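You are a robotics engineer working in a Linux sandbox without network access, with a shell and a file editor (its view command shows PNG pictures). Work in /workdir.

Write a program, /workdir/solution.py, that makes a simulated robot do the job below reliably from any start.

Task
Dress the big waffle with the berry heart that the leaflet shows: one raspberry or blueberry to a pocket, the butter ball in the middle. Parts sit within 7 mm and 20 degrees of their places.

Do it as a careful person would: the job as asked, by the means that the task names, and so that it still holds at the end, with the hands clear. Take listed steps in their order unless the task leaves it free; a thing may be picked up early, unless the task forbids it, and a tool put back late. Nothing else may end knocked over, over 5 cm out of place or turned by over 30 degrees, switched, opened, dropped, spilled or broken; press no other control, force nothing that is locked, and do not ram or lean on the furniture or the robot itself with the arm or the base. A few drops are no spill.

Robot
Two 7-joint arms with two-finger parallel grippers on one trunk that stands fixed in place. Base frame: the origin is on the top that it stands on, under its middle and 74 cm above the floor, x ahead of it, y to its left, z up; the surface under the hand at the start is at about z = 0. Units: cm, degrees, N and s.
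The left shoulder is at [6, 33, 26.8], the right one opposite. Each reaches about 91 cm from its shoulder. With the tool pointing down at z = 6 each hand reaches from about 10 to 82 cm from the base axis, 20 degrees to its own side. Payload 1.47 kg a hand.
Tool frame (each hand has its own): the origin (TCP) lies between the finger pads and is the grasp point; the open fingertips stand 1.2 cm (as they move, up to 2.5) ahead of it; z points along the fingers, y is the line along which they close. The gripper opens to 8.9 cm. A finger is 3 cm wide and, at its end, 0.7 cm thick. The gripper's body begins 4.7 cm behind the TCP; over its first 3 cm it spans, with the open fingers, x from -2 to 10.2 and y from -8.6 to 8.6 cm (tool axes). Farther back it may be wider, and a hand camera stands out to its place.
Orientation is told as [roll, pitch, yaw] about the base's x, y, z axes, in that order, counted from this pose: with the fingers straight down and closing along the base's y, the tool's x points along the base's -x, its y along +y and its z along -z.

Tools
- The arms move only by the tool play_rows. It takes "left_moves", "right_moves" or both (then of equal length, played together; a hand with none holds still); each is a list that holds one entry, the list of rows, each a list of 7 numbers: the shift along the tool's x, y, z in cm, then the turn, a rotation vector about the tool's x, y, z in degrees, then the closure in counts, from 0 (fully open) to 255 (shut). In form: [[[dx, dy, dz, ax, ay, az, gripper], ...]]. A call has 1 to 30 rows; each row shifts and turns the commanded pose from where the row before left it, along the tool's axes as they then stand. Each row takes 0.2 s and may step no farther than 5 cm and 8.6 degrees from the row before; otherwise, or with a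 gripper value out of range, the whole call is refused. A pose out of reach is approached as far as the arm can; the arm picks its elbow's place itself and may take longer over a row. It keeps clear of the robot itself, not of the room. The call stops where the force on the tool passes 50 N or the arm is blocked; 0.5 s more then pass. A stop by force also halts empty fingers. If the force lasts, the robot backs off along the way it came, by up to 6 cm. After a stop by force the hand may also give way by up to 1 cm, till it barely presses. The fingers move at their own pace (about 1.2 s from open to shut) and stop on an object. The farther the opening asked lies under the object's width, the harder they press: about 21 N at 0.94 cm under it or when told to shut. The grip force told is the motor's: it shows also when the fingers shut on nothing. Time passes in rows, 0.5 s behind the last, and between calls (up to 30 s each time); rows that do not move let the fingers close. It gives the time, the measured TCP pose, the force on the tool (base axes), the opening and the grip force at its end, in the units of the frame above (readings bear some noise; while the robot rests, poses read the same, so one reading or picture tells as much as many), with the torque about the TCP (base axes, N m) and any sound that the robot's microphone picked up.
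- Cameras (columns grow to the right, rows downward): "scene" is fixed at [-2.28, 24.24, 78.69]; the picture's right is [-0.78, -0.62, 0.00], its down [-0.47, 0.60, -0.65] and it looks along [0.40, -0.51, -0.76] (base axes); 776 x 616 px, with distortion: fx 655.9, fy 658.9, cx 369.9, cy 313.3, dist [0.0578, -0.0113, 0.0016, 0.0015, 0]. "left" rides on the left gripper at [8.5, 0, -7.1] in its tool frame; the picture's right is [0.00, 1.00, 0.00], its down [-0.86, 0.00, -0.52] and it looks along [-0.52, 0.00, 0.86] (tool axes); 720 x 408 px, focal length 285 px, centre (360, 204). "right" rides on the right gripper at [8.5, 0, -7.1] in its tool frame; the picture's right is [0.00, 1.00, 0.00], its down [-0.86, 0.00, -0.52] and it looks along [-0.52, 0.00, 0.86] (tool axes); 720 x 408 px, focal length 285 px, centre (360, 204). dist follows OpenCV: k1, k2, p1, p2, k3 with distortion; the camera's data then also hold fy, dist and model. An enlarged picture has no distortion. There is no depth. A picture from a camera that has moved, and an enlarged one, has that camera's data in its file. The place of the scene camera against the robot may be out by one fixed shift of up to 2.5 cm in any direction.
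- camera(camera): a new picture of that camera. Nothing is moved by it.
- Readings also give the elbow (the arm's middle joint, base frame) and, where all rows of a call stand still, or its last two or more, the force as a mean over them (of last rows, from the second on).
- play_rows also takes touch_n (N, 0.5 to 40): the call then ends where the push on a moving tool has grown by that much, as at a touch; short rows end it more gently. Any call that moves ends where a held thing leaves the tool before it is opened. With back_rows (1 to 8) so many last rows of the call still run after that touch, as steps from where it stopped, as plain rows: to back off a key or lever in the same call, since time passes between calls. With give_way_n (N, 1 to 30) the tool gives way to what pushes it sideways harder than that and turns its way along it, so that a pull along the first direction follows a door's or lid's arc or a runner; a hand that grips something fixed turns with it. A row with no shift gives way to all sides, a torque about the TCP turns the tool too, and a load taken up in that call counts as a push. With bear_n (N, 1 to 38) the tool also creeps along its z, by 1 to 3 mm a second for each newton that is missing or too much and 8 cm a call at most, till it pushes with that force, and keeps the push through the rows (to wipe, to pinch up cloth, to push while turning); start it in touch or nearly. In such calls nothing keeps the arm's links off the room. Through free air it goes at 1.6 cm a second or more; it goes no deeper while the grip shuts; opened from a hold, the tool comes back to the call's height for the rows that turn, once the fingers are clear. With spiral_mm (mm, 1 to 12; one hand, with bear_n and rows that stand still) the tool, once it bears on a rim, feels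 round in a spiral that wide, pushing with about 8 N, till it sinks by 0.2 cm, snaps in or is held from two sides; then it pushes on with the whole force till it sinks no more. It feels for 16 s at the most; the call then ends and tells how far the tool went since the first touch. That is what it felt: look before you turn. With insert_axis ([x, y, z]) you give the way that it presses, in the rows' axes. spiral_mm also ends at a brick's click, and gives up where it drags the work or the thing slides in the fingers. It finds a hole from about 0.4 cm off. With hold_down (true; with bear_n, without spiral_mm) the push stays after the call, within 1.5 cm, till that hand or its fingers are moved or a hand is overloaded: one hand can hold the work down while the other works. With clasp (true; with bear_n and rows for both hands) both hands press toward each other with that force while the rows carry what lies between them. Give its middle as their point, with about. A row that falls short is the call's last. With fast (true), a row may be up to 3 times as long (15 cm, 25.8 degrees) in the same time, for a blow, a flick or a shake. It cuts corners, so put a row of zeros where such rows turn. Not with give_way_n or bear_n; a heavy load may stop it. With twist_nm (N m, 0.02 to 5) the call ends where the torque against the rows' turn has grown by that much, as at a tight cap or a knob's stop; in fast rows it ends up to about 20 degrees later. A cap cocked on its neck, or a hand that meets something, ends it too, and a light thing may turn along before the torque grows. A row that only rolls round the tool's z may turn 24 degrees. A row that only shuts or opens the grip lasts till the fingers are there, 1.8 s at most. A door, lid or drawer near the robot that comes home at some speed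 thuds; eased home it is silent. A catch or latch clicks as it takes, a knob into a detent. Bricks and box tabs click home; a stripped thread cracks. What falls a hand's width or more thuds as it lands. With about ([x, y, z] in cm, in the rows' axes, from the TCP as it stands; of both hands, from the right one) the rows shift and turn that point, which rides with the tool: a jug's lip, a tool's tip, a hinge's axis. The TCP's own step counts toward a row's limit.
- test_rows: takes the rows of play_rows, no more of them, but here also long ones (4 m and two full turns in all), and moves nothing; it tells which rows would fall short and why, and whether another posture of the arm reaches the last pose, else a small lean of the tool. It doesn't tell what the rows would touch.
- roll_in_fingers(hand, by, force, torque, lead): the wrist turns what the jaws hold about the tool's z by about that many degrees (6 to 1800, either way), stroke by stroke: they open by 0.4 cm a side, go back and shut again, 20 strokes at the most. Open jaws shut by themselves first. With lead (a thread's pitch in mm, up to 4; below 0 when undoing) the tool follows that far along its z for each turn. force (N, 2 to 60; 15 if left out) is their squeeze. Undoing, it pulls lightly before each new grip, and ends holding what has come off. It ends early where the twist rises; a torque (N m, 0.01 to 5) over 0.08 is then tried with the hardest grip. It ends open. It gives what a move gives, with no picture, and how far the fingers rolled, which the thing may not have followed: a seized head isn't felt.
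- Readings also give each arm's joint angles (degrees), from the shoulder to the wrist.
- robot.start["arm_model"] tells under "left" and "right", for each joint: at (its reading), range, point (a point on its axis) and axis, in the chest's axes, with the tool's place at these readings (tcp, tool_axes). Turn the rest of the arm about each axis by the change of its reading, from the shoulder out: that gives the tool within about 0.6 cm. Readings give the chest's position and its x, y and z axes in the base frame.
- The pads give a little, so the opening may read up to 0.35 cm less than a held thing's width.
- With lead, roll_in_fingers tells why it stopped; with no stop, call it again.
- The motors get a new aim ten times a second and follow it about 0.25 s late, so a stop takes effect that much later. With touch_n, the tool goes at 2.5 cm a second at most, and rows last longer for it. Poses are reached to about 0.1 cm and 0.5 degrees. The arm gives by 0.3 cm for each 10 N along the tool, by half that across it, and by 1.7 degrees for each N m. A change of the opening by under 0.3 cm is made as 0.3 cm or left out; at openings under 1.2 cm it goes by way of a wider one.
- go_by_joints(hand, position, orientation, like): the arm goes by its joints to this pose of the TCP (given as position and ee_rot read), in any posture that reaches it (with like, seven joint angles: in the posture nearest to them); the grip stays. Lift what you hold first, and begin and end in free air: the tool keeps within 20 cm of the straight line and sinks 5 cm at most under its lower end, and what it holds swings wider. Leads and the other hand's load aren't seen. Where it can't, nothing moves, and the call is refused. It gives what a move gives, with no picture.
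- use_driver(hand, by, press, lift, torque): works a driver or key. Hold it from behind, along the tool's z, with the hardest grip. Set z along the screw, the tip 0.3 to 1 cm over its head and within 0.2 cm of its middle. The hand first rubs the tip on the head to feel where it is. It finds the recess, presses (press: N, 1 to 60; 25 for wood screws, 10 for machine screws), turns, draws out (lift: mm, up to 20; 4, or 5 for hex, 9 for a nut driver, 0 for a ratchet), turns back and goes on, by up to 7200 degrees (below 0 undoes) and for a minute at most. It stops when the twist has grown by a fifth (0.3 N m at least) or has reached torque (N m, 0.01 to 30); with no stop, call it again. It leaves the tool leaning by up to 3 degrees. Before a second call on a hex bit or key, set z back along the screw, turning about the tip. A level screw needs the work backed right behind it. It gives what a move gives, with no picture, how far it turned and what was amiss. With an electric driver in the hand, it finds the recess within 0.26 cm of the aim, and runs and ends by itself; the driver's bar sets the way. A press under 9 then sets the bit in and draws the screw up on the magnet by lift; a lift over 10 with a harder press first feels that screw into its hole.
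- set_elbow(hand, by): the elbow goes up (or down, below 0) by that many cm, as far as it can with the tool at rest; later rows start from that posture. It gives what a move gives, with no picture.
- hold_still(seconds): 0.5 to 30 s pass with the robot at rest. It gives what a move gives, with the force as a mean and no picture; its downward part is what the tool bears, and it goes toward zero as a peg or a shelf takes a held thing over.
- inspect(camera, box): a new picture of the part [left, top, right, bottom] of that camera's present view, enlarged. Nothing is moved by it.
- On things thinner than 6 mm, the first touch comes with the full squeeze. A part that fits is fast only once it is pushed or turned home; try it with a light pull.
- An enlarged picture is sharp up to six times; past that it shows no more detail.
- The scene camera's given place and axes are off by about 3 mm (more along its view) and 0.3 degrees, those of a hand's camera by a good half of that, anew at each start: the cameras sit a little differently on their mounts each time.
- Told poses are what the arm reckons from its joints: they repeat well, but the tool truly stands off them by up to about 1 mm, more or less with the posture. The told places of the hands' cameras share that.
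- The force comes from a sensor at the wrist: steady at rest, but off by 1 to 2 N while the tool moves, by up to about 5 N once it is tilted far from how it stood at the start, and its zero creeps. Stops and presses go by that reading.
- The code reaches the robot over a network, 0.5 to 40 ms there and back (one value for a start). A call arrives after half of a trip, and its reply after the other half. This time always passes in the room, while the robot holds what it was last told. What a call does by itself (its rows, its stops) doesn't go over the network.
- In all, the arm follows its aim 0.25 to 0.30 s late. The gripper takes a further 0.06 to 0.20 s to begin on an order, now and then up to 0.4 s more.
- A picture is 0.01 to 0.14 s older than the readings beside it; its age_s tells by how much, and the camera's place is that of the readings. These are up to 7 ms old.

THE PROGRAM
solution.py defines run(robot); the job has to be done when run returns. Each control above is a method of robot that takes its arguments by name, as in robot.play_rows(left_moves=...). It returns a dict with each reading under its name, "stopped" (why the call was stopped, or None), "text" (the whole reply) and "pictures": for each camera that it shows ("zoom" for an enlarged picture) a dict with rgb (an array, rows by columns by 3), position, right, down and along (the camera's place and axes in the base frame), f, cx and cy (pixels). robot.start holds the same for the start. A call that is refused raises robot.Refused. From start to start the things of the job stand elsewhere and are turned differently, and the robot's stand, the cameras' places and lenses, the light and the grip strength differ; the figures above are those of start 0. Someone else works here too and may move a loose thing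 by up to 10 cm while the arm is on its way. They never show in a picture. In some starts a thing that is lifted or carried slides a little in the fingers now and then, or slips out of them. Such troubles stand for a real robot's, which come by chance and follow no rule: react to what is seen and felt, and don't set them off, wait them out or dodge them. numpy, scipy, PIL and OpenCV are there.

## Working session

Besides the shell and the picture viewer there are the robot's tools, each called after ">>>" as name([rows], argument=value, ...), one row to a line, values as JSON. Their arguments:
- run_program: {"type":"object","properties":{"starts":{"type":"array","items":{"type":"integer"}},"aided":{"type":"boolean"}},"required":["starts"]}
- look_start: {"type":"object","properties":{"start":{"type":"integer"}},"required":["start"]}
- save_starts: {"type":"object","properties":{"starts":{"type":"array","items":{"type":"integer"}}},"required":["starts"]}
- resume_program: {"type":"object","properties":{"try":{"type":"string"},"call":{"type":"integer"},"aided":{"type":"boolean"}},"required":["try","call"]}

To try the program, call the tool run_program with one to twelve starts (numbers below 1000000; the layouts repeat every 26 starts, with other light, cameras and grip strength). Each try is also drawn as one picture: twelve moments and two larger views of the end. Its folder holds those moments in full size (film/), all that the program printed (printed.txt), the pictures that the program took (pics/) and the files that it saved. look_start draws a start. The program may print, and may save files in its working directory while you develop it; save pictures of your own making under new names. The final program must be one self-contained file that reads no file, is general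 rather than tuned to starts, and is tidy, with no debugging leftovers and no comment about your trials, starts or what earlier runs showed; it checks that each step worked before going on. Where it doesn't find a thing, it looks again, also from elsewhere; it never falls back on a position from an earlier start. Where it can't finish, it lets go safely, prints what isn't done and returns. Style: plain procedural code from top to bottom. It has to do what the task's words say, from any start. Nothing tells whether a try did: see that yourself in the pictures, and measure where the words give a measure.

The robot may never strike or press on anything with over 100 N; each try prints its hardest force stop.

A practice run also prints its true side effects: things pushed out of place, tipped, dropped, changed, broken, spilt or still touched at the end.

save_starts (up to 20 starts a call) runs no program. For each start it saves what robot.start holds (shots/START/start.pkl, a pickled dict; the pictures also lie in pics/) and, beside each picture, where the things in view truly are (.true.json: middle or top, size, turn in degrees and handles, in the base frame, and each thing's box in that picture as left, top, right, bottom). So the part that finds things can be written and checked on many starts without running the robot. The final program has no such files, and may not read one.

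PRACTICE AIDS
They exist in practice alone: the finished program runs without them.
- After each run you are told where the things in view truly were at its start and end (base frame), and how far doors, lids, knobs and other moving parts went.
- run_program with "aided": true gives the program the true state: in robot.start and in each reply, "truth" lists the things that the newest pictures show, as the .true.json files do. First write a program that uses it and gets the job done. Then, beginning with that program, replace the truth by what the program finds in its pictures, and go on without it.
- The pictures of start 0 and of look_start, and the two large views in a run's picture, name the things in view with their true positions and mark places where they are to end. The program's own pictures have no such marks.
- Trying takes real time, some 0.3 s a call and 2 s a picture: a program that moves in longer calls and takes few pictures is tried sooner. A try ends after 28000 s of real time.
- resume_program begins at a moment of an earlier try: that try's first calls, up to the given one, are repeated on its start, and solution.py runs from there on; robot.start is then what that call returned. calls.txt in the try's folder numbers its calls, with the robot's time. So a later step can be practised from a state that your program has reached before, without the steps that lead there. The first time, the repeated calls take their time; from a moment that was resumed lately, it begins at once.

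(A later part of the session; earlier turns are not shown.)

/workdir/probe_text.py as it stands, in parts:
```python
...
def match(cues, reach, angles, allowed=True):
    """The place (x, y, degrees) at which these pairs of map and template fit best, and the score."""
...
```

```bash
cd /workdir && for d in 020_start0 023_start2 028_start115 028_start2 030_start2 031_start2 035_start115 037_start2; do echo "== $d $(grep -h '^COND' runs/$d/solution.py | cut -c1-100)"; grep -i blue runs/$d/log.txt | head -5 | cut -c1-330; done
```

```text
== 020_start0 
blueberry 92.0 170 211:1.52/0.1 211:1.52/0.1 211:1.52/0.1 211:1.52/0.0 211:1.52/0.1 213:1.52/0.1 213:1.52/0.0 213:1.52/0.0 213:1.52/0.0 213:1.52/0.1 215:1.39/0.0 215:1.39/0.0 215:1.39/0.1 215:1.39/0.1 215:1.39/0.0 218:1.32/0.0 218:1.32/0.1 218:1.32/0.1 221:1.19/0.1 221:1.19/0.0 221:1.19/0.0
blueberry 19.0 170 211:1.65/2.6 211:1.65/2.0 211:1.65/2.1 211:1.65/2.1 211:1.65/1.5 213:1.65/2.1 213:1.65/2.0 213:1.65/2.1 213:1.65/2.2 213:1.65/2.5 215:1.58/3.5 215:1.58/3.8 215:1.58/4.3 215:1.58/4.3 215:1.58/4.4 218:1.58/5.6 218:1.58/4.5 218:1.58/5.5 221:1.55/6.3 221:1.55/6.4 221:1.55/6.5
blueberry 12.0 193 207:1.68/0.0 207:1.68/0.1 208:1.65/0.4 208:1.68/0.2 209:1.65/0.8 209:1.68/0.6 210:1.65/0.9 210:1.65/1.8 211:1.65/2.4 211:1.65/2.0 212:1.65/1.8 212:1.65/1.5 213:1.65/1.5 213:1.65/2.4 214:1.58/3.2 214:1.58/2.4 215:1.58/3.7 215:1.58/3.9 216:1.58/4.1 216:1.58/4.3 217:1.58/4.2 217:1.58/4.0 218:1.55/5.5 218:1.55/4.4
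== 023_start2 
blue 217 1.56/4.7/4.6 1.56/5.8/5.4 1.56/5.9/5.0 1.52/4.6/4.6 1.52/5.3/5.2 1.52/5.8/6.5 1.56/4.4/4.4 1.52/5.1/5.0 1.48/4.5/4.8 1.52/3.6/4.5 1.56/4.8/5.7 1.56/6.5/5.5
blue 219 1.52/6.7/6.3 1.48/5.4/5.8 1.44/5.1/5.8 1.48/5.8/6.0 1.52/5.9/5.8 1.52/7.2/6.3 1.48/6.0/5.1 1.44/5.6/5.5 1.48/5.8/5.7 1.52/5.9/5.5 1.52/6.2/6.0 1.52/5.3/5.5
blue 221 1.44/7.3/6.9 1.44/5.5/6.3 1.41/5.4/5.4 1.44/5.9/5.9 1.44/6.9/7.0 1.48/6.2/5.6 1.44/6.8/7.0 1.41/7.1/6.5 1.48/6.8/6.7 1.48/6.9/7.0 1.48/7.1/7.4 1.44/6.7/6.9
== 028_start115 COND={'raspberry':[(214,.3,'quick'),(214,.3,'lift'),(214,.3,'quick'),(214,.3,'rest')]}
== 028_start2 COND={'raspberry':[(214,.3,'quick'),(214,.3,'lift'),(214,.3,'quick'),(214,.3,'rest')]}
== 030_start2 COND={'raspberry':[(206,),(208,),(210,)],'blueberry':[(212,),(214,)],'butter ball':[(208,)]}
blue (214,) rel 173 1.27/21.1 | 1.44/0.0S 1.44/0.0
blue (212,) rel 130 1.52/0.1S | 1.52/0.0 1.52/0.0
blue (214,) rel  46 1.60/3.3 | 1.60/2.9 1.60/3.5
blue (212,) rel   8 1.60/2.4 | 1.60/2.9 1.60/2.6
== 031_start2 COND={'raspberry':[((208,),.8),((210,),.8)],'blueberry':[((212,),.6),((214,),.6)],'butter ball':[((2
blue (212,) 0.6 0.0 tray 1.60/2.4 | 1.60/2.7 1.60/2.5
blue (214,) 0.6 0.0 tabl 1.60/3.7 | 1.60/3.8 1.60/4.7
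blue (212,) 0.6 0.0 tray 1.96/1.3S | 1.52/0.0 1.52/0.0
== 035_start115 COND={'raspberry':["[play([S(200)])[:4],play([S(206)])]"],'blueberry':["[play([S(204)])[:4],play([S(
blue 0 1.76 1.60/2.0(1.3)>1.60/2.3|1.76 1.55/1.6(1.4)>1.55/1.8|1.72 1.72/0.0(0.8)>1.72/0.1
blue 0 1.81 1.60/2.2(1.4)>1.60/2.5|1.81 1.55/2.1(1.4)>1.55/2.2|1.76 1.60/3.0(0.7)>1.60/2.0|1.76 1.55/3.2(1.3)>1.55/2.8|1.76 1.60/3.5(1.4)>1.60/3.0|1.76 1.60/3.0(1.3)>1.60/2.9
blue 0 1.76 1.55/2.8(0.8)>1.55/2.7|1.76 1.60/3.8(0.8)>1.60/2.7|1.76 1.60/2.5(1.3)>1.60/2.6|1.76 1.60/2.6(1.4)>1.60/3.0|1.76 1.55/2.2(1.3)>1.55/2.4|1.76 1.55/3.4(1.3)>1.55/3.2
blue 0 1.81 1.60/1.8(1.4)>1.60/2.0|1.81 1.64/2.7(1.3)>1.64/2.4|1.81 1.60/2.2(1.4)>1.60/2.7|1.76 1.60/3.1(1.4)>1.60/3.1|1.76 1.55/2.7(1.3)>1.55/2.4|1.76 1.60/2.9(1.4)>1.60/2.8
== 037_start2 COND={'raspberry':[L(199,209,203)],'blueberry':[L(205,214,209)],'butter ball':[L(199,208,203)]}
blue 0 1.67 1.56/3.4>1.56/3.3|1.73 1.52/2.4>1.52/2.8|1.73 1.60/3.4>1.60/3.5|1.77 1.56/2.8>1.56/2.3|1.77 1.60/3.3>1.60/2.8|1.77 1.60/3.2>1.60/2.7|1.77 1.60/2.3>1.60/3.4|1.77 1.56/2.7>1.56/2.0
blue 0 1.81 1.60/4.0>1.60/4.0|1.73 1.60/2.7>1.60/2.7|1.73 1.60/3.3>1.60/3.0|1.77 1.56/2.5>1.56/2.2|1.73 1.60/3.2>1.60/3.9|1.77 1.60/3.1>1.60/2.9|1.77 1.60/2.7>1.60/3.1|1.77 1.56/3.2>1.60/3.0
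blue 0 1.73 1.56/3.3>1.56/3.6|1.73 1.60/3.3>1.60/3.2|1.77 1.56/2.8>1.56/3.0|1.77 1.60/2.7>1.60/3.3|1.77 1.56/2.3>1.56/2.2|1.77 1.60/2.9>1.60/3.3|1.77 1.60/2.7>1.60/3.0|1.77 1.60/3.0>1.60/3.0
blue 0 1.77 1.60/2.3>1.60/2.3|1.77 1.60/3.0>1.60/2.8|1.77 1.60/2.3>1.60/2.7|1.77 1.60/2.6>1.60/3.0|1.77 1.56/2.0>1.56/1.7|1.73 1.56/2.3>1.56/2.4|1.73 1.56/2.3>1.56/2.4|1.73 1.60/3.1>1.60/2.6
```

```bash
cd /workdir && python3 - <<'EOF'
import glob,re
for pat in ('023','028','029'):
    for f in sorted(glob.glob(f'runs/{pat}_*/log.txt')):
        for l in open(f):
            w=l.split(); head=[x for x in w if '/' not in x]; G=[x for x in w if '/' in x]
            s=''
            for g in G:
                v=[float(re.match(r'[\d.]+',x).group()) for x in g.split('/')]
                s+= 'X' if max(v[1:])>12 else '.' if max(v[1:])<0.5 else str(int(min(9,v[1])))
            print(f[5:8],f.split('start')[1].split('/')[0],' '.join(head)[:28],s)
EOF
```

```text
023 0 rasp 220 554454544444
023 0 rasp 212 232321223233
023 0 blue 219 446456556555
023 0 rasp 214 342324333334
023 0 blue 221 566656665656
023 0 blue 215 323223422234
023 0 rasp 216 434344444444
023 0 rasp 218 444344443444
023 0 rasp 220 545454444444
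023 115 rasp 212 311....0....
023 115 rasp 214 1.....011...
023 115 rasp 216 ............
023 115 blue 215 544688X51X1.
023 115 blue 219 875777778987
023 115 rasp 220 ............
023 115 rasp 212 1010....0001
023 115 rasp 214 44342343311.
023 120 rasp 218 555565555653
023 120 rasp 220 657455555555
023 120 rasp 212 442334322332
023 120 blue 221 65770109.012
023 120 blue 215 332322232323
023 120 rasp 214 45323363X...
023 120 rasp 216 646655555655
023 120 rasp 218 43335456.0..
023 2 rasp 218 543544445445
023 2 rasp 220 ............
023 2 rasp 212 3000120...10
023 2 blue 217 455455454346
023 2 rasp 214 4223020....0
023 2 rasp 216 434334344444
023 2 blue 219 655557655565
023 2 rasp 218 4433119...00
023 2 blue 221 755566676676
023 2 rasp 220 544333333222
023 2 rasp 212 339...0000..
028 115 rasp 214 0.3 quick tray 01.
028 115 rasp 214 0.3 lift tray 4343332323323332
028 115 rasp 214 0.3 quick tray 4320.
028 115 rasp 214 0.3 rest table ...
028 115 rasp 214 0.3 quick table 43332231.
028 115 rasp 214 0.3 lift table 110001111121.
028 120 rasp 214 0.3 lift table 4523332332343222
028 120 rasp 214 0.3 quick table 4521.
028 120 rasp 214 0.3 rest table ...
028 120 rasp 214 0.3 quick table 4223222323233322
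028 120 rasp 214 0.3 lift table 5563633234352210
028 120 rasp 214 0.3 quick table 45341210.
028 2 rasp 214 0.3 quick table 4233332221.
028 2 rasp 214 0.3 rest tray 3301X.
028 2 rasp 214 0.3 quick tray ...
028 2 rasp 214 0.3 lift tray 4322233237.
028 2 rasp 214 0.3 quick table 3232222233.
028 2 rasp 214 0.3 rest table 4222233224322233
028 2 rasp 214 0.3 quick table 3332232333322222
028 2 rasp 214 0.3 lift table 422222223232.
029 115 free 216 .................
029 115 [ 40.7 -18.9 1. ] 216 ......................
029 115 [ 46.5 -25.7 1. ] 216 61010011.1001001001011
029 115 [13.2 -3.1 1. ] 217 X.....................
029 115 [ 29.4 -17.9 0.75] 216 3455663655566355663663
```

```bash
cd /workdir && cat runs/030_*/log.txt | awk '{k=$1" "$2; n[k]++; if ($0 ~ /\/(1[2-9]|2[0-9])\./ || $0 ~ /S/) b[k]++} END {for (k in n) print k, n[k], b[k]+0}' | sort; grep -h -E "/(1[2-9]|2[0-9])\.|S" runs/030_*/log.txt | cut -c1-90 | head -24; cat runs/033_start1/printed.txt runs/033_start1/log.txt 2>/dev/null | cut -c1-120 | head -30
```

```text
blue (212,) 8 4
blue (214,) 8 2
butt (208,) 3 0
rasp (206,) 12 5
rasp (208,) 12 2
rasp (210,) 11 2
blue (212,) rel 135 1.57/0.2S | 1.48/0.1 1.48/0.1
rasp (206,) rel  95 1.76/0.1S | 1.76/0.1 1.76/0.1
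rasp (208,) rel 178 1.68/0.1S | 1.68/0.0 1.68/0.0
blue (212,) rel  62 2.39/0.6S | 1.47/0.1 1.47/0.0
blue (214,) rel  76 1.51/5.2 | 1.51/0.4S 1.51/1.4
rasp (206,) rel 131 1.64/12.2 | 1.68/0.1S 1.68/0.1
rasp (210,) rel 134 1.95/0.5S | 1.60/1.3 1.60/1.6
rasp (208,) rel 153 1.73/6.5 | 2.55/0.1S 1.60/0.0
rasp (210,) rel  90 1.65/4.6 | 2.08/1.1S 1.65/1.5
rasp (206,) rel  84 2.00/0.5S | 1.73/0.0 1.73/0.0
blue (212,) rel  63 1.48/0.1S | 1.48/0.1 1.48/0.0
blue (214,) rel 173 1.27/21.1 | 1.44/0.0S 1.44/0.0
rasp (206,) rel  51 1.77/0.1S | 1.77/0.1 1.77/0.1
blue (212,) rel 130 1.52/0.1S | 1.52/0.0 1.52/0.0
rasp (206,) rel  56 1.63/13.1 | 2.03/1.0S 1.73/0.0
move 1.60/0.1(1.3) 1.60/0.0(0.7)
fast 1.56/0.1(1.2) 1.56/0.0(0.8)
touch 1.60/0.1(1.3) 1.60/0.1(0.8)
two 1.56/0.1(2.0) 1.56/0.1(0.7)
twist 1.52/0.0(1.3) 1.52/0.1(0.7)
give 1.60/0.1(1.2) 1.60/0.0(0.8)
shut 0.82/27.7(1.5) 0.82/27.7(0.8)
220 1.22 1.21/0.0(1.2)>1.21/0.0(1.1) 1.21/0.0(1.1)>1.21/0.1(1.2) 1.21/0.0(1.1)>1.21/0.1(1.1) 1.21/0.1(1.2)>1.21/0.0(1.1)
221 1.18 1.21/0.1(1.1)>1.21/0.0(1.1) 1.21/0.0(1.2)>1.21/0.1(1.1) 1.21/0.1(1.1)>1.21/0.1(1.2) 1.21/0.0(1.2)>1.21/0.1(1.1)
222 1.15 1.21/0.0(1.1)>1.21/0.0(1.2) 1.21/0.1(1.2)>1.21/0.0(1.1) 1.21/0.0(1.1)>1.21/0.0(1.2) 1.21/0.1(1.2)>1.21/0.1(1.1)
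223 1.11 1.09/0.0(1.1)>1.09/0.1(1.2) 1.09/0.0(1.2)>1.09/0.0(1.1) 1.09/0.0(1.1)>1.09/0.2(1.2) 1.09/0.1(1.1)>1.09/0.1(1.2)
224 1.08 1.09/0.1(1.2)>1.09/0.0(1.1) 1.09/0.2(1.2)>1.09/0.2(1.1) 1.09/0.1(1.4)>1.09/0.0(1.1) 1.09/0.1(1.1)>1.09/0.0(1.2)
225 1.04 1.09/0.0(1.2)>1.09/0.0(1.1) 1.09/0.1(1.1)>1.09/0.0(1.2) 1.09/0.1(1.2)>1.09/0.1(1.1) 1.09/0.0(1.1)>1.09/0.0(1.2)
226 1.01 0.97/0.0(1.2)>0.97/0.0(1.1) 0.97/0.0(1.1)>0.97/0.0(1.2) 1.05/0.0(1.2)>1.05/0.1(1.1) 1.05/0.1(1.1)>1.05/0.1(1.2)
227 0.98 0.94/0.1(1.2)>0.94/0.2(1.1) 1.01/0.2(1.1)>1.01/0.2(1.2) 1.01/0.1(1.2)>1.01/0.0(1.1) 1.01/0.1(1.1)>1.01/0.0(1.2)
228 0.94 1.01/0.0(1.2)>1.01/0.1(1.2) 1.01/0.1(1.2)>1.01/0.0(1.1) 1.01/0.1(1.1)>1.01/0.1(1.1) 1.01/0.1(1.2)>1.01/0.1(1.1)
229 0.91 0.82/0.0(1.1)>0.82/0.0(1.2) 0.86/0.0(1.2)>0.86/0.1(1.1) 0.90/0.0(1.1)>0.90/0.0(1.2) 0.97/0.0(1.2)>0.97/0.1(1.1)
230 0.87 0.97/0.0(1.1)>0.97/0.1(1.2) 0.90/0.1(1.4)>0.90/0.0(1.1) 0.82/0.3(1.1)>0.82/0.2(1.2) 0.82/0.0(1.2)>0.82/0.0(1.1)
231 0.84 0.82/0.0(1.1)>0.82/0.1(1.2) 0.86/0.0(1.2)>0.86/0.0(1.1) 0.90/0.1(1.1)>0.90/0.1(1.2) 0.82/0.3(1.4)>0.82/0.6(1.1)
232 0.80 0.82/0.1(1.6)>0.82/0.1(1.1) 0.86/0.2(1.1)>0.86/0.0(1.2) 0.86/0.1(1.4)>0.86/0.1(1.1) 0.82/2.1(1.2)>0.82/0.9(1.2)
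233 0.77 0.82/0.7(1.2)>0.82/1.0(1.1) 0.82/0.2(1.1)>0.82/0.4(1.2) 0.82/0.1(1.4)>0.82/0.1(1.1) 0.82/0.1(1.1)>0.82/0.1(1.2)
234 0.73 0.82/3.7(1.2)>0.82/3.6(1.1) 0.82/0.9(1.1)>0.82/1.2(1.2) 0.82/0.1(1.4)>0.82/0.3(1.1) 0.82/0.0(1.1)>0.82/0.1(1.2)
235 0.70 0.82/4.3(1.2)>0.82/4.1(1.1) 0.82/1.2(1.1)>0.82/1.0(1.2) 0.82/27.6(2.3)>0.82/0.5S(0.7) 0.82/4.5(1.1)>0.82/3.9(1.
236 0.66 0.82/14.6(1.8)>0.82/14.7(1.1) 0.82/21.2(1.7)>0.82/21.3(1.1) 0.82/21.1(1.1)>0.82/21.2(1.2) 0.82/21.5(1.8)>0.82/2
237 0.63 0.82/20.8(1.8)>0.82/20.8(1.1) 0.82/21.0(1.5)>0.82/21.0(1.2) 0.82/20.9(1.5)>0.82/21.2(1.2) 0.82/20.9(1.6)>0.82/2
238 0.59 0.82/20.9(1.7)>0.82/20.9(1.2) 0.82/21.6(1.2)>0.82/21.2(1.1) 0.82/21.3(1.5)>0.82/21.1(1.2) 0.82/20.3(1.8)>0.82/2
239 0.56 0.82/21.1(1.5)>0.82/20.7(1.2) 0.82/21.2(1.6)>0.82/21.3(1.1) 0.82/21.1(1.7)>0.82/21.0(1.2) 0.82/20.9(1.2)>0.82/2
240 0.52 0.82/20.6(1.7)>0.82/20.7(1.2) 0.82/21.6(1.6)>0.82/21.2(1.1) 0.82/20.9(1.7)>0.82/20.8(1.1) 0.82/21.0(1.7)>0.82/2
241 0.49 0.82/22.2(1.6)>0.82/21.5(1.1) 0.82/22.2(1.7)>0.82/22.1(1.2) 0.82/22.4(1.6)>0.82/21.6(1.1) 0.82/21.5(1.5)>0.82/2
```

```bash
cd /workdir && grep -l roll_in_fingers runs/*/solution.py; grep -h -v -E "/(1[2-9]|2[0-9])\.|S" runs/030_*/log.txt | grep -E "206|212" | cut -c1-70; echo; for d in runs/034* runs/036*; do grep -h '^COND' $d/solution.py | cut -c1-400; done; cat runs/034_start115/printed.txt runs/034_start115/log.txt 2>/dev/null | cut -c1-150 | head -44
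```

```text
runs/034_start115/solution.py
rasp (206,) rel 150 1.77/1.2 | 1.77/1.8 1.77/1.8
blue (212,) rel 124 1.59/3.8 | 1.59/3.3 1.59/3.4
rasp (206,) rel  49 1.77/2.2 | 1.77/2.2 1.77/2.6
rasp (206,) rel 143 1.77/0.6 | 1.77/0.9 1.80/0.6
blue (212,) rel 154 1.60/1.8 | 1.60/2.1 1.60/2.5
rasp (206,) rel  66 1.76/1.1 | 1.76/1.1 1.76/0.9
rasp (206,) rel  57 1.80/1.9 | 1.80/2.5 1.80/1.6
blue (212,) rel  98 1.60/2.6 | 1.60/1.9 1.60/1.9
rasp (206,) rel  38 1.75/0.8 | 1.75/1.3 1.75/0.9
rasp (206,) rel   0 1.77/0.9 | 1.77/1.3 1.77/1.2
blue (212,) rel   8 1.60/2.4 | 1.60/2.9 1.60/2.6

COND={'raspberry':["[play([S(197)])[:4],play([S(203)])]","[play([S(198)])[:4],play([M(210,0),M(202,1)])]"]}
from 195 2.08/0.1(1.2) +1:2.08/0.1(0.8) +2:2.08/0.0(0.8) +3:2.08/0.1(0.7) +4:2.08/0.0(0.8) +5:2.08/0.1(0.8) +6:1.81/0.0(1.3) +7:1.81/0.1(1.3) +8:1.81/
from 195 2.08/0.1(1.2) -1:2.08/0.0(0.8) -2:2.08/0.0(0.8) -3:2.08/0.0(0.8) -4:2.08/0.1(0.8) -5:2.08/0.0(0.7) -6:2.39/0.1(1.3) -7:2.39/0.1(1.3) -8:2.39/
creep1 191:2.29/0.0(0.8) 192:2.29/0.1(0.8) 193:2.29/0.0(0.7) 194:2.29/0.0(0.8) 195:2.29/0.0(0.8) 196:1.99/0.1(1.4) 197:1.99/0.1(0.7) 198:1.99/0.1(0.8)
creep3 193:2.29/0.2(0.7) 196:1.95/0.0(1.4) 199:1.95/0.1(0.8) 202:1.95/0.1(0.7) 205:1.68/0.0(1.4) 208:1.68/0.1(0.7) 211:1.68/0.1(0.8) 214:1.36/0.0(1.4)
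moving rows 0.02 1.55/0.0(3.1)
moving row  0.02 1.55/0.0(1.8)
moving rows 0.1 1.51/0.1(2.2)
moving row  0.1 1.51/0.1(1.4)
moving rows 0.5 1.60/0.1(2.1)
moving row  0.5 1.55/0.0(1.3)
seq [206, 210] 1.55/0.1(1.0) 1.55/0.0(0.8)
seq [210, 206] 1.64/0.1(1.5) 1.64/0.0(0.8)
seq [202, 210] 1.55/0.0(0.9) 1.55/0.0(0.8)
seq [210, 202] 1.85/0.1(1.5) 1.85/0.0(0.8)
seq [204, 210] 1.55/0.1(1.0) 1.55/0.2(0.8)
seq [220, 210] 1.55/0.1(1.6) 1.55/0.0(0.8)
seq [255, 210] 1.55/0.0(1.6) 1.55/0.1(0.8)
seq [180, 190, 200, 210] 1.55/0.1(1.4) 1.55/0.0(0.8)
seq [172, 174, 176, 178] 1.45/0.0(5.1) 1.45/0.1(0.8)
both 1.51/0.0 1.299999999999983
left moves 1.60/0.0 1.3000000000000114
roll 0.00/22.6S 2.6999999999999886 clock: 176.7
left_position: [46.27, -0.61, 26.05]
left_ee_rot: [0.0, 0.0, 0.0]
left_force: [0.2, -0.1, -0.1]
left_mean force: [0.23, -0.09, -0.18]
left_wrist_torque: [0.0, 0.02, -0.01]
left_opening: 8.88
left_grip_force: 0.1
left_joint angles: [27.6, 9.7, 13.4, 100.0, -2.4, 70.6, -138.5]
left_elbow:
roll 0.00/22.7S 2.700000000000017 clock: 180.8
left_position: [46.27, -0.61, 26.05]
left_ee_rot: [0.0, 0.0, 0.0]
left_force: [0.2, -0.1, -0.2]
left_mean force: [0.21, -0.07, -0.18]
left_wrist_torque: [0.0, 0.01, -0.01]
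left_opening: 8.88
left_grip_force: 0.0
left_joint angles: [27.6, 9.7, 13.4, 100.0, -2.4, 70.6, -138.5]
left_elbow:
shut 0.00/20.1(1.9) 0.00/19.9(0.8)
```

```bash
cd /workdir && cmp solution.py bak2/final_v3.py && echo same && ls && wc -l solution.py
```

```text
same
__pycache__
bak
bak2
body.py
c375.png
cond.py
crops.py
dbg.py
dev.py
e43.png
final.py
grip1.py
grip2.py
grip3.py
grip4.py
gripexp.py
gstat.py
gstat2.py
held.pkl
hov.pkl
lib.py
meas079.py
mk.sh
mkv.sh
mont.py
p1_motion.py
p2_vision.py
p2b_axis.py
p3_plan.py
p4_job.py
pics
probe_base.py
probe_far.py
probe_free.py
probe_rod.py
probe_route.py
probe_text.py
replay.py
replay2.py
runs
shots
solution.py
start0
t1.py
t10.py
t11.py
t12.py
t13.py
t14.py
t15.py
t16.py
t17.py
t18.py
t19.py
t2.py
t20.py
t21.py
t22.py
t23.py
t24.py
t25.py
t26.py
t27.py
t28.py
t29.py
t3.py
t30.py
t31.py
t32.py
t33.py
t4.py
t40.py
t41.py
t42.py
t43.py
t44.py
t45.py
t46.py
t47.py
t5.py
t6.py
t7.py
t8.py
t9.py
v
v375.png
wdata.pkl
1066 solution.py
```

```bash
cd /workdir && cat p1_motion.py && cat p4_job.py
```

```text
"""Dresses the big waffle with the leaflet's berry heart, using the right hand and its camera.

The hand looks over the table, then takes the parts one by one with a light grip and lowers each
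into its pocket. Whenever a step does not go as planned, and at the end, it looks everything over anew.
"""
import cv2
import numpy as np
from scipy.ndimage import map_coordinates
from scipy.optimize import least_squares, minimize
from scipy.spatial.distance import cdist
from scipy.spatial.transform import Rotation

# ---------------------------------------------------------------- the arm
# A pose is (tip, yaw, lean): the point between the fingertips, the hand's heading, and
# how far its body leans toward that heading (a turn about the closing line).
DOWN = np.diag([-1.0, 1.0, -1.0])
TIP = 2.48                        # fingertips ahead of the TCP, jaws nearly shut
BASE = np.array([6.0, -33.0])     # the right arm's base axis
AJAR = 170                        # closure that leaves 3 cm between the fingers
PARKED = np.array([46.0, 42.0, 35.0])
# Joint angles that lead, high over the table, into the posture with the wrist turned
# outward. In it the hand comes close to the arm's own base, whatever its heading.
POSTURES = ([-20, -45, 15, 125, 75, 90, 40], [-25, -25, 65, 112, 150, -40, 30],
            [-75, 22, 120, 135, 157, -58, 30])

state = {}


def call(robot, control, **arguments):
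    state['reply'] = getattr(robot, control)(**arguments)
    return state['reply']


def axes(yaw, lean, roll=0.0):
    return Rotation.from_euler('xyz', [roll, lean, yaw], degrees=True).as_matrix() @ DOWN


def tool_frame(hand='right'):
    roll, lean, yaw = state['reply'][hand + '_ee_rot']
    return np.array(state['reply'][hand + '_position'], float), axes(yaw, lean, roll)


def polar(point):
    x, y = np.asarray(point)[:2] - BASE
    return np.hypot(x, y), np.degrees(np.arctan2(y, x))


def within_wrist(yaw, point):
    """The same heading, counted within the one turn that the wrist has at that point."""
    middle = polar(point)[1] + 32
    return (yaw - middle + 180) % 360 - 180 + middle


def present_pose():
    tcp, frame = tool_frame()
    tip = tcp + TIP * frame[:, 2]
    _, lean, yaw = state['reply']['right_ee_rot']
    return tip, within_wrist(yaw, tip), lean


def between(start, end, step, turn):
    """Poses from start to end; long ways go round the arm's base instead of across it."""
    (a, yaw_a, lean_a), (b, yaw_b, lean_b) = start, end
    (radius_a, angle_a), (radius_b, angle_b) = polar(a), polar(b)
    swing = np.radians(angle_b - angle_a)
    length = np.linalg.norm([swing * max(radius_a, radius_b), radius_b - radius_a, b[2] - a[2]])
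    twist = np.hypot(yaw_b - yaw_a, lean_b - lean_a)
    count = int(np.ceil(max((length + np.radians(twist) * TIP) / step, twist / turn, 1)))
    poses = []
    for t in np.arange(1, count + 1) / count:
        tip = a + t * (b - a)
        if length > 10:
            angle = np.radians(angle_a) + t * swing
            radius = radius_a + t * (radius_b - radius_a)
            tip[:2] = BASE + radius * np.array([np.cos(angle), np.sin(angle)])
        poses.append((tip, yaw_a + t * (yaw_b - yaw_a), lean_a + t * (lean_b - lean_a)))
    return poses


def rows_for(hand, poses, closure):
    tcp, frame = tool_frame(hand)
    rows = []
    for tip, yaw, lean in poses:
        new_frame = axes(yaw, lean)
        new_tcp = tip - TIP * new_frame[:, 2]
        rotation = Rotation.from_matrix(frame.T @ new_frame).as_rotvec(degrees=True)
        rows.append([*(frame.T @ (new_tcp - tcp)).tolist(), *rotation.tolist(), closure])
        tcp, frame = new_tcp, new_frame
    return rows


def rows_through(route, step, turn):
    legs = zip([present_pose(), *route], route)
    return rows_for('right', [pose for a, b in legs for pose in between(a, b, step, turn)], state['closure'])


def move(robot, route, step=4.5, **options):
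    """Goes through the poses of the route. Returns why it did not get to their end, or None."""
    rows = rows_through(route, step, 7.5) + [[0] * 6 + [state['closure']]]
    pieces = int(np.linalg.norm(rows[0][3:6]) / 8.4 + np.linalg.norm(rows[0][:3]) / 50) + 1
    rows[:1] = [[*(value / pieces for value in rows[0][:6]), state['closure']]] * pieces
    for first in range(0, len(rows), 30):
        reply = call(robot, 'play_rows', right_moves=[rows[first:first + 30]], **options)
        if reply['stopped'] or 'out of reach' in reply['text']:
            return reply['stopped'] or 'out of reach'
    return 'fell short' if np.linalg.norm(present_pose()[0] - route[-1][0]) > 0.8 else None


def closure_for(gap):
    return int(round(255 * (1 - gap / 8.88)))


def gap_at(closure):
    return 8.88 * (1 - closure / 255)


def in_reach(robot, route):
    for coarseness in (1, 1.4, 2, 3, 5):
        rows = rows_through(route, 3 * coarseness, 10 * coarseness)
        if len(rows) <= 30:
            break
    return 'every row is in reach' in robot.test_rows(right_moves=[rows[:30]])['text']


def set_jaws(robot, closure):
    state['closure'] = closure
    return call(robot, 'play_rows', right_moves=[[[0] * 6 + [closure]]])


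def park_left_arm(robot):
    """Swings the left arm aside, stretched out so that its elbow stays in front."""
    tcp, frame = tool_frame('left')
    start, yaw = tcp + TIP * frame[:, 2], state['reply']['left_ee_rot'][2]
    above = np.array([np.clip(start[0], 42, 46), start[1] + 3, 34])
    tips = [*np.linspace(start, above, 6)[1:], *np.linspace(above, PARKED, 13)[1:]]
    poses = [(tip, heading, 0.0) for tip, heading in zip(tips, np.linspace(yaw, yaw + 50, len(tips)))]
    call(robot, 'play_rows', left_moves=[rows_for('left', poses, 0)])


def tool_at(model, joints):
    """The TCP and the tool's axes at these joint angles."""
    tcp, frame = np.array(model['tcp']), np.array(model['tool_axes']).T
    for i in reversed(range(7)):
        turn = Rotation.from_rotvec(np.array(model['axis'][i]) * (joints[i] - model['at'][i]), degrees=True)
        tcp, frame = turn.apply(tcp - model['point'][i]) + model['point'][i], turn.as_matrix() @ frame
    return tcp + state['reply']['chest position'], frame


def take_posture(robot, postures):
    """Goes through these postures by the joints, as far as the arm agrees to."""
    for goal in np.array(postures, float):
        start = np.array(state['reply']['right_joint angles'])
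        count = int(np.abs(goal - start).max() / 55) + 1
        for joints in np.linspace(start, goal, count + 1)[1:]:
            tcp, frame = tool_at(robot.start['arm_model']['right'], joints)
            try:
                call(robot, 'go_by_joints', hand='right', position=tcp.tolist(), like=joints.tolist(),
                     orientation=Rotation.from_matrix(frame @ DOWN).as_euler('xyz', degrees=True).tolist())
            except robot.Refused as refusal:
                print('The arm keeps its posture:', refusal)
                return


# ---------------------------------------------------------------- looking about
LOOKOUTS = [((31, -38, 15), 0, 10), ((33, -16, 15), 0, 5), ((33, 4, 15), 0, 5), ((21, -9, 16), 75, 10),
            ((37, 4, 20), 180, 20), ((24, 7, 20), 180, 5), ((16, -9, 19), 180, 5), ((22, -18, 18), 130, 0),
            ((35, -24, 20), 180, 20)]
MORE_LOOKOUTS = [((24, -46, 16), -60, 0), ((36, -32, 14), 20, 10), ((38, -8, 14), -20, 5), ((26, 12, 15), 90, 0),
                 ((16, 10, 16), 200, 0), ((14, -14, 14), 215, 0), ((28, -8, 14), -80, 10)]


def snap(robot):
    return dict(robot.camera(camera='right')['pictures']['right'], tool=tool_frame())


def close_up(robot, view, point):
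    """The present view around that point, enlarged six times."""
    column, row = np.clip(project(view, point), [60, 34], [660, 374]).astype(int).tolist()
    picture = robot.inspect(camera='right', box=[column - 60, row - 34, column + 60, row + 34])['pictures']['zoom']
    return make_view(dict(picture, tool=tool_frame()), enlarged=True)


def draw_back(robot):
    """Lifts the hand to where it has room, and brings the arm back into its usual posture."""
    for share in (0, 0.3, 1):
        (tip, yaw, lean), goal = present_pose(), drawn_in(present_pose())[0]
        move(robot, [(at_height(tip[:2] + share * (goal - tip)[:2], goal[2]), yaw, lean)])
    tip, yaw, _ = present_pose()
    move(robot, [(at_height(tip[:2], 18), yaw, 0.0)])
    if present_pose()[0][2] > 14:
        take_posture(robot, POSTURES[-1:])


def pictures_from(robot, lookouts):
    pictures = []
    for tip, yaw, lean in lookouts:
        move(robot, [(np.array(tip, float), yaw, lean)])
        pictures.append(snap(robot))
    return pictures


def find_clutter(world, views):
    """Points on whatever else lies about: spots that no view shows as bare table or tray."""
    def bareness(view):
        return view['light'] * ((np.abs(view['red']) < 0.25) & (np.abs(view['blue']) < 0.4))

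    seen = from_above(views, bareness, 0.7)
    brightest = np.nan_to_num(np.fmax.reduce(seen)).astype(np.float32)
    around = cv2.morphologyEx(brightest, cv2.MORPH_CLOSE, np.ones((45, 45)))
    taken = (brightest < 0.66 * around + 0.02) & (np.isfinite(seen).sum(0) > 1)
    taken &= np.linalg.norm(MAP - world['waffle'][:2], axis=-1) > PLATE_RADIUS + 1.5
    taken &= (np.linalg.norm(MAP - BASE, axis=-1) > 14) & (MAP[..., 0] > 9)
    taken &= to_local(world['leaflet'], MAP)[..., 0] < -0.5
    for part in world['parts']:
        taken &= np.linalg.norm(MAP - part['at'][:2], axis=-1) > 2.0
    taken = cv2.morphologyEx(taken.astype(np.uint8), cv2.MORPH_OPEN, np.ones((5, 5)))
    return at_height(MAP[::3, ::3][taken[::3, ::3] > 0], 1.4)


def understand(pictures):
    """What these pictures show: the parts, the waffle, the tray, the leaflet and the clutter."""
    first = 'calibrated' not in state
    if first:
        state.update(white=table_white(pictures), camera=camera_on_tool(pictures))
    views = [make_view(picture) for picture in pictures]
    world = {'waffle': find_waffle(views), 'tray': find_tray(views),
             'parts': [part for kind in KINDS for part in triangulate(views, kind)]}
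    if world['waffle'] is None:
        return None
    if first:
        state.update(mount=find_mount_error(world, views), calibrated=True)
        return understand(pictures)
    for part in world['parts']:
        pocket = tuple(np.rint(to_local(world['waffle'], part['at']) / PITCH).astype(int).tolist())
        if np.linalg.norm(part['at'] - pocket_place(world, pocket, part['kind'])) < 0.6 and np.hypot(*pocket) < 3.3:
            part['pocket'] = pocket
            part['at'][2] = pocket_place(world, pocket, part['kind'])[2]
        elif abs(part['at'][2] - standing_height(world, part)) < 0.45:
            part['at'][2] = standing_height(world, part)
    world['leaflet'] = find_leaflet(views, world['waffle'])
    world['clutter'] = find_clutter(world, views)
    return world


def missing(world):
    kinds = [part['kind'] for part in world['parts']]
    return [kind for kind in KINDS if kinds.count(kind) < sum(entry[0] == kind for entry in HEART)]


def survey(robot, before):
    """Looks over the whole table. Parts that are still where they were keep their list of missed picks."""
    if before is not None:
        draw_back(robot)
    if not holds():
        state.pop('held', None)
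        set_jaws(robot, AJAR)
    pictures = []
    for lookouts in (LOOKOUTS, MORE_LOOKOUTS):
        pictures += pictures_from(robot, lookouts)
        world = understand(pictures)
        if world is not None:
            world['parts'] += [state['held']] if holds() else []
            if world['tray'] is not None and not missing(world):
                break
    for part in world['parts'] if world and before else []:
        part['misses'] = [yaw for old in before['parts'] if np.linalg.norm(old['at'] - part['at']) < 0.4
                          for yaw in old['misses']]
    return world


# ---------------------------------------------------------------- handling
def holds():
    return 'held' in state and state['reply']['right_grip_force'] > 0.45


def grip(robot, kind, opened):
    """Closes on a soft part with 2 to 3 N. Says whether it is between the fingers.

    Jaws that stop short of the opening asked may go on to their full squeeze. So a short
    order sets them closing, and the next row asks for the width at which they will stop:
    a change too small to be made, which leaves the light press as it is."""
    clear = KINDS[kind][2]
    for press in (9, 10, 11):
        set_jaws(robot, clear)
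        reply = call(robot, 'play_rows', right_moves=[[[0, 0, -0.1, 0, 0, 0, clear + press],
                                                      [0, 0, 0.1, 0, 0, 0, clear + 4]]])
        reply = set_jaws(robot, closure_for(reply['right_opening']))
        if reply['right_grip_force'] > 1.1:
            return True
        set_jaws(robot, opened)
    return False


def creep(robot, pose):
    """Goes the last of the way gently. Returns by how much it fell short."""
    if not move(robot, [backed_off(pose, 2.0)], step=0.5, touch_n=5):
        move(robot, [pose], step=0.2, touch_n=3.5)
    return np.linalg.norm(present_pose()[0] - pose[0])


def has_slid(robot, view, part):
    """Whether the held part has left the place between the fingers at which it was taken."""
    tcp, frame = tool_frame()
    expected = tcp + frame @ (part['offset'] + [0, 0, TIP])
    return slide_seen(close_up(robot, view, expected), part['kind'], expected, frame) > 0.21


def route_to_grasp(robot, world, part, choice):
    yaw, lean, offset, opened = choice
    state['closure'] = opened
    grasp = holding_pose(part['at'], yaw, lean, offset)
    return find_route(robot, world, hover_for(grasp), [grasp])


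def pick(robot, world, part):
    """Picks the part up, noting in it how it sits in the fingers. Says whether that worked."""
    choices = grasp_choices(world, part)
    if not any(route_to_grasp(robot, world, part, choice) for choice in choices[:5]):
        draw_back(robot)
    tries = 0
    for choice in choices:
        yaw, lean, offset, opened = choice
        route = tries < 3 and route_to_grasp(robot, world, part, choice)
        if not route:
            continue
        tries += 1
        if move(robot, route):
            return False
        place = pinpoint(make_view(snap(robot)), part['kind'], part['at'])
        if place is None:
            return False
        part['at'] = place
        grasp = holding_pose(place, yaw, lean, offset)
        if not in_reach(robot, [grasp]):
            continue
        if creep(robot, grasp) < 0.3 and grip(robot, part['kind'], opened):
            tcp, frame = tool_frame()
            state['held'] = part
            part.update(offset=((place - tcp) @ frame - [0, 0, TIP]) * [1, 0, 1], lean=lean)
            part.pop('pocket', None)
            if move(robot, [backed_off(grasp, 1.5), hover_for(grasp)], step=1.5):
                draw_back(robot)
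            return holds()
        move(robot, [backed_off(grasp, 2.5), hover_for(grasp)], step=1.5)
    return False


def lower_and_let_go(robot, pose):
    """Lets go only if the hand has got down to the pose with its part. Says whether it did."""
    if creep(robot, pose) > 0.5 or not holds():
        move(robot, [hover_for(pose)], step=1.5)
        return False
    set_jaws(robot, closure_for(state['reply']['right_opening'] + 0.5))
    del state['held']
    move(robot, [backed_off(pose, 1.6)], step=0.5)
    move(robot, [hover_for(pose)])
    return True


def lowering_pose(place, part, yaw):
    """The pose that has the held part upright just over that place, and the fingers' corners off the ground."""
    tip, yaw, lean = holding_pose(place + [0, 0, 0.1], yaw, part['lean'], part['offset'])
    lowest = place[2] - KINDS[part['kind']][1] + 0.12 + 1.5 * abs(np.sin(np.radians(lean)))
    return at_height(tip[:2], max(tip[2], lowest)), yaw, lean


def way_to_free_spot(robot, world, part):
    """A free place for the held part, the pose that stands it there, and the route; None if there is none."""
    for xy in free_spots(world)[:90:3]:
        place = at_height(xy, ground_height(world, xy) + KINDS[part['kind']][1])
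        balls = obstacles(world, place, part, 26)
        poses = [lowering_pose(place, part, yaw) for yaw in polar(xy)[1] + np.arange(-120, 181, 20)]
        poses = [pose for pose in poses if clearance(pose, balls) > 0.5]
        for pose in sorted(poses, key=lambda pose: strain(pose) + abs(pose[1] - present_pose()[1]) / 90)[:4]:
            route = find_route(robot, world, hover_for(pose), [pose])
            if route:
                return place, pose, route
    return None


def set_down(robot, world, part):
    """Stands the held part on a free spot, from where it can be taken anew. Says whether that worked."""
    way = way_to_free_spot(robot, world, part)
    if way is None:
        return False
    place, pose, route = way
    if move(robot, route) or not holds() or not lower_and_let_go(robot, pose):
        return False
    found = pinpoint(make_view(snap(robot)), part['kind'], place, 2.0)
    if found is not None:
        part.update(at=found, moves=part['moves'] + 1)
    return found is not None


def seating_pose(world, pocket, kind, yaw, offset):
    tip, yaw, lean = holding_pose(pocket_place(world, pocket, kind), yaw, 0.0, offset)
    return np.array([*tip[:2], max(tip[2] + 0.1, WAFFLE_TOP + 0.18)]), yaw, lean


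def put_in_pocket(robot, world, part, pocket):
    kind = part['kind']
    balls = obstacles(world, pocket_place(world, pocket, kind), part)
    balls = balls[balls[:, 2] > WAFFLE_TOP - 0.3]
    poses = [seating_pose(world, pocket, kind, world['waffle'][2] + turn, part['offset']) for turn in (0, -90, 90, 180)]
    held_yaw = present_pose()[1]
    for pose in sorted(poses, key=lambda pose: crowding(clearance(pose, balls, 2.3)) + abs(pose[1] - held_yaw) / 2000):
        route = find_route(robot, world, hover_for(pose), [pose])
        if route:
            break
    else:
        return set_down(robot, world, part)
    if move(robot, route) or not holds():
        return False
    view = make_view(snap(robot))
    if part['moves'] < 2 and has_slid(robot, view, part):
        return set_down(robot, world, part)
    waffle = find_waffle([view])
    if waffle is None or np.linalg.norm(waffle[:2] - world['waffle'][:2]) > 0.6:
        return False
    world['waffle'] = (world['waffle'] + waffle) / 2
    if not lower_and_let_go(robot, seating_pose(world, pocket, kind, pose[1], part['offset'])):
        return False
    place = pinpoint(make_view(snap(robot)), kind, pocket_place(world, pocket, kind), 0.5)
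    if place is not None:
        part.update(at=place, pocket=pocket)
    return place is not None


def in_heart(part):
    return (part['kind'], *part.get('pocket', ())) in HEART


def empty_pockets(world):
    filled = [part['pocket'] for part in world['parts'] if in_heart(part)]
    return [entry for entry in HEART if entry[1:] not in filled]


def next_part(world):
    """The part to take next: what lies astray on the waffle, then the kinds in the leaflet's order."""
    wanted = [entry[0] for entry in empty_pockets(world)]

    def rank(part):
        astray = np.linalg.norm(part['at'][:2] - world['waffle'][:2]) < WAFFLE_RADIUS
        return (not astray, wanted.index(part['kind']), len(part['misses']), polar(part['at'])[0])

    loose = [part for part in world['parts'] if not in_heart(part) and part['kind'] in wanted]
    return min((part for part in loose if len(part['misses']) < 6), key=rank, default=None)


def next_step(robot, world):
    """Brings one part nearer to its place. Says whether all went as planned."""
    if not holds():
        part = next_part(world)
        if part is None or part['moves'] > 2:
            return False
        if not pick(robot, world, part):
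            part['misses'].append(present_pose()[1])
            return False
    part = state['held']
    pockets = [entry[1:] for entry in empty_pockets(world) if entry[0] == part['kind']]
    if pockets and not part['lean']:
        return put_in_pocket(robot, world, part, pockets[0])
    return set_down(robot, world, part)


def work(robot, world):
    """Takes step after step for as long as they go as planned."""
    try:
        for _ in range(3 * len(HEART)):
            if not empty_pockets(world) or not next_step(robot, world):
                return
    except robot.Refused as refusal:
        print('A move was refused:', refusal)


def run(robot):
    state.clear()
    state.update(reply=robot.start, closure=AJAR, mount=np.zeros(6))
    park_left_arm(robot)
    take_posture(robot, POSTURES)
    world = survey(robot, None) or survey(robot, None)
    if world is None:
        print('Not done: the waffle was not found, and nothing was moved.')
        return
    fewest, idle = len(HEART), 0
    while empty_pockets(world) and idle < 10:
        work(robot, world)
        world = survey(robot, world) or world
        idle = 0 if len(empty_pockets(world)) < fewest else idle + 1
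        fewest = min(fewest, len(empty_pockets(world)))
    if holds():
        set_down(robot, world, state['held'])
        draw_back(robot)
    for kind, away, left in empty_pockets(world):
        print(f'Not done: no {kind} sits in the pocket {away} ahead and {left} left of the middle.')
```

```bash
cd /workdir && cat grip4.py && echo ------- && cat cond.py && echo ------ && cat gstat2.py && echo ----- && cat mk.sh && ls runs | tail -20
```

```text
def run(robot):
    state.update(reply=robot.start, closure=AJAR, mount=np.zeros(6))
    out = open('log.txt', 'w')
    park_left_arm(robot); take_posture(robot, POSTURES)
    world = survey(robot, None)
    n = {k: int(abs(world['waffle'][0] * 1000)) % 7 for k in KINDS}
    rng = np.random.default_rng(1)
    def play(rows):
        t = state['reply']['clock']; r = call(robot, 'play_rows', right_moves=[rows]); state['closure'] = rows[-1][6]
        return '%.2f %.1f %.1f' % (r['right_opening'], r['right_grip_force'], r['clock'] - t)
    S = lambda c: [0] * 6 + [int(c)]
    def M(*cs): return [[0, 0, -0.1 * (-1) ** i, 0, 0, 0, int(c)] for i, c in enumerate(cs)]
    for part in world['parts']:
        k = part['kind']
        for choice in [c for c in grasp_choices(world, part) if c[1] == 0][:4]:
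            route = route_to_grasp(robot, world, part, choice)
            if route: break
        else: continue
        yaw, lean, off, opened = choice
        if move(robot, route): draw_back(robot); continue
        place = pinpoint(make_view(snap(robot)), k, part['at'])
        if place is None: continue
        pose = holding_pose(place, yaw, 0, off)
        if creep(robot, pose) > 0.3:
            move(robot, [hover_for(pose)]); continue
        n[k] += 1; empty = 0
        for i in range(REPEAT):
            n[k] += 1; ci = n[k] % len(COND); cond = COND[ci]; c = KINDS[k][2]
            if i and i % 2 == 0: move(robot, [(pose[0] + axes(yaw, 0) @ [rng.uniform(-.15, .15), (-1) ** i * rng.uniform(0, .1), 0], yaw + (i % 4) * 7 - 7 * (i % 3), 0)], step=1)
            s = set_jaws(robot, c + cond[0])['right_opening']
            rows = M(*[c + d for d in cond[1]])
            if len(rows) % 2: rows[1][2] *= 2
            got = play(rows)
            last = play([S(closure_for(state['reply']['right_opening']))])
            print(k[:4], ci, i, '%.2f' % s, rows[0][6], got, last, file=out, flush=True)
            empty = empty + 1 if state['reply']['right_grip_force'] < .4 else 0
            set_jaws(robot, opened)
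            if empty > 2: break
        move(robot, [hover_for(pose)])
    move(robot, [raised(present_pose())])
-------
REPEAT = 20
COND = [(-16, (9, 4, 5)), (0, (9, 9, 4, 5)), (-16, (9, 9, 4, 4)), (0, (9, 9, 4, 4)), (-8, (9, 4, 5))]
------
import glob,sys,collections,numpy as np
G=collections.defaultdict(list)
for f in sorted(glob.glob('runs/%s*/log.txt'%sys.argv[1])):
    L=[l.split() for l in open(f)]
    series=[]
    for w in L:
        if w[2]=='0': series.append([])
        series[-1].append(w)
    for S in series:
        F=[float(w[9]) for w in S]
        dead=len(S)>=3 and max(F[-3:])<0.4
        for j,w in enumerate(S[:-2] if dead else S):
            last=dead and j==len(S)-3
            gone=last and abs(float(w[5])-8.88*(1-int(w[4])/255))<0.07 and float(w[7])<1.6
            G[w[1],w[0]].append((float(w[9]),last and not gone,float(w[7]),' '.join(w[2:]))) if not gone else None
for key in sorted(G):
    A=G[key]; F=np.array([a[0] for a in A]); ok=F>1.1
    print(key,'n',len(A),'ok',ok.sum(),'weak',((F>=.4)&~ok).sum(),'none',(F<.4).sum()-sum(a[1] for a in A),'CRUSH',sum(a[1] for a in A),'F',np.percentile(F[ok],[10,50,90,100]).round(1), [a[3] for a in A if a[1]][:2])
-----
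#!/bin/bash
cat p1_motion.py p2_vision.py p2b_axis.py p3_plan.py p4_job.py > final.py
if [ "$1" = final ]; then cp final.py solution.py; else cat final.py dbg.py > solution.py; fi
python3 -m py_compile solution.py && wc -l solution.py
080_start375
081_start375
082_start375
083_start375
084_start371
085_start365
086_start375
086_start376
086_start377
086_start378
086_start379
086_start380
086_start381
086_start382
086_start383
086_start384
086_start385
086_start386
087_start385
088_start385
```

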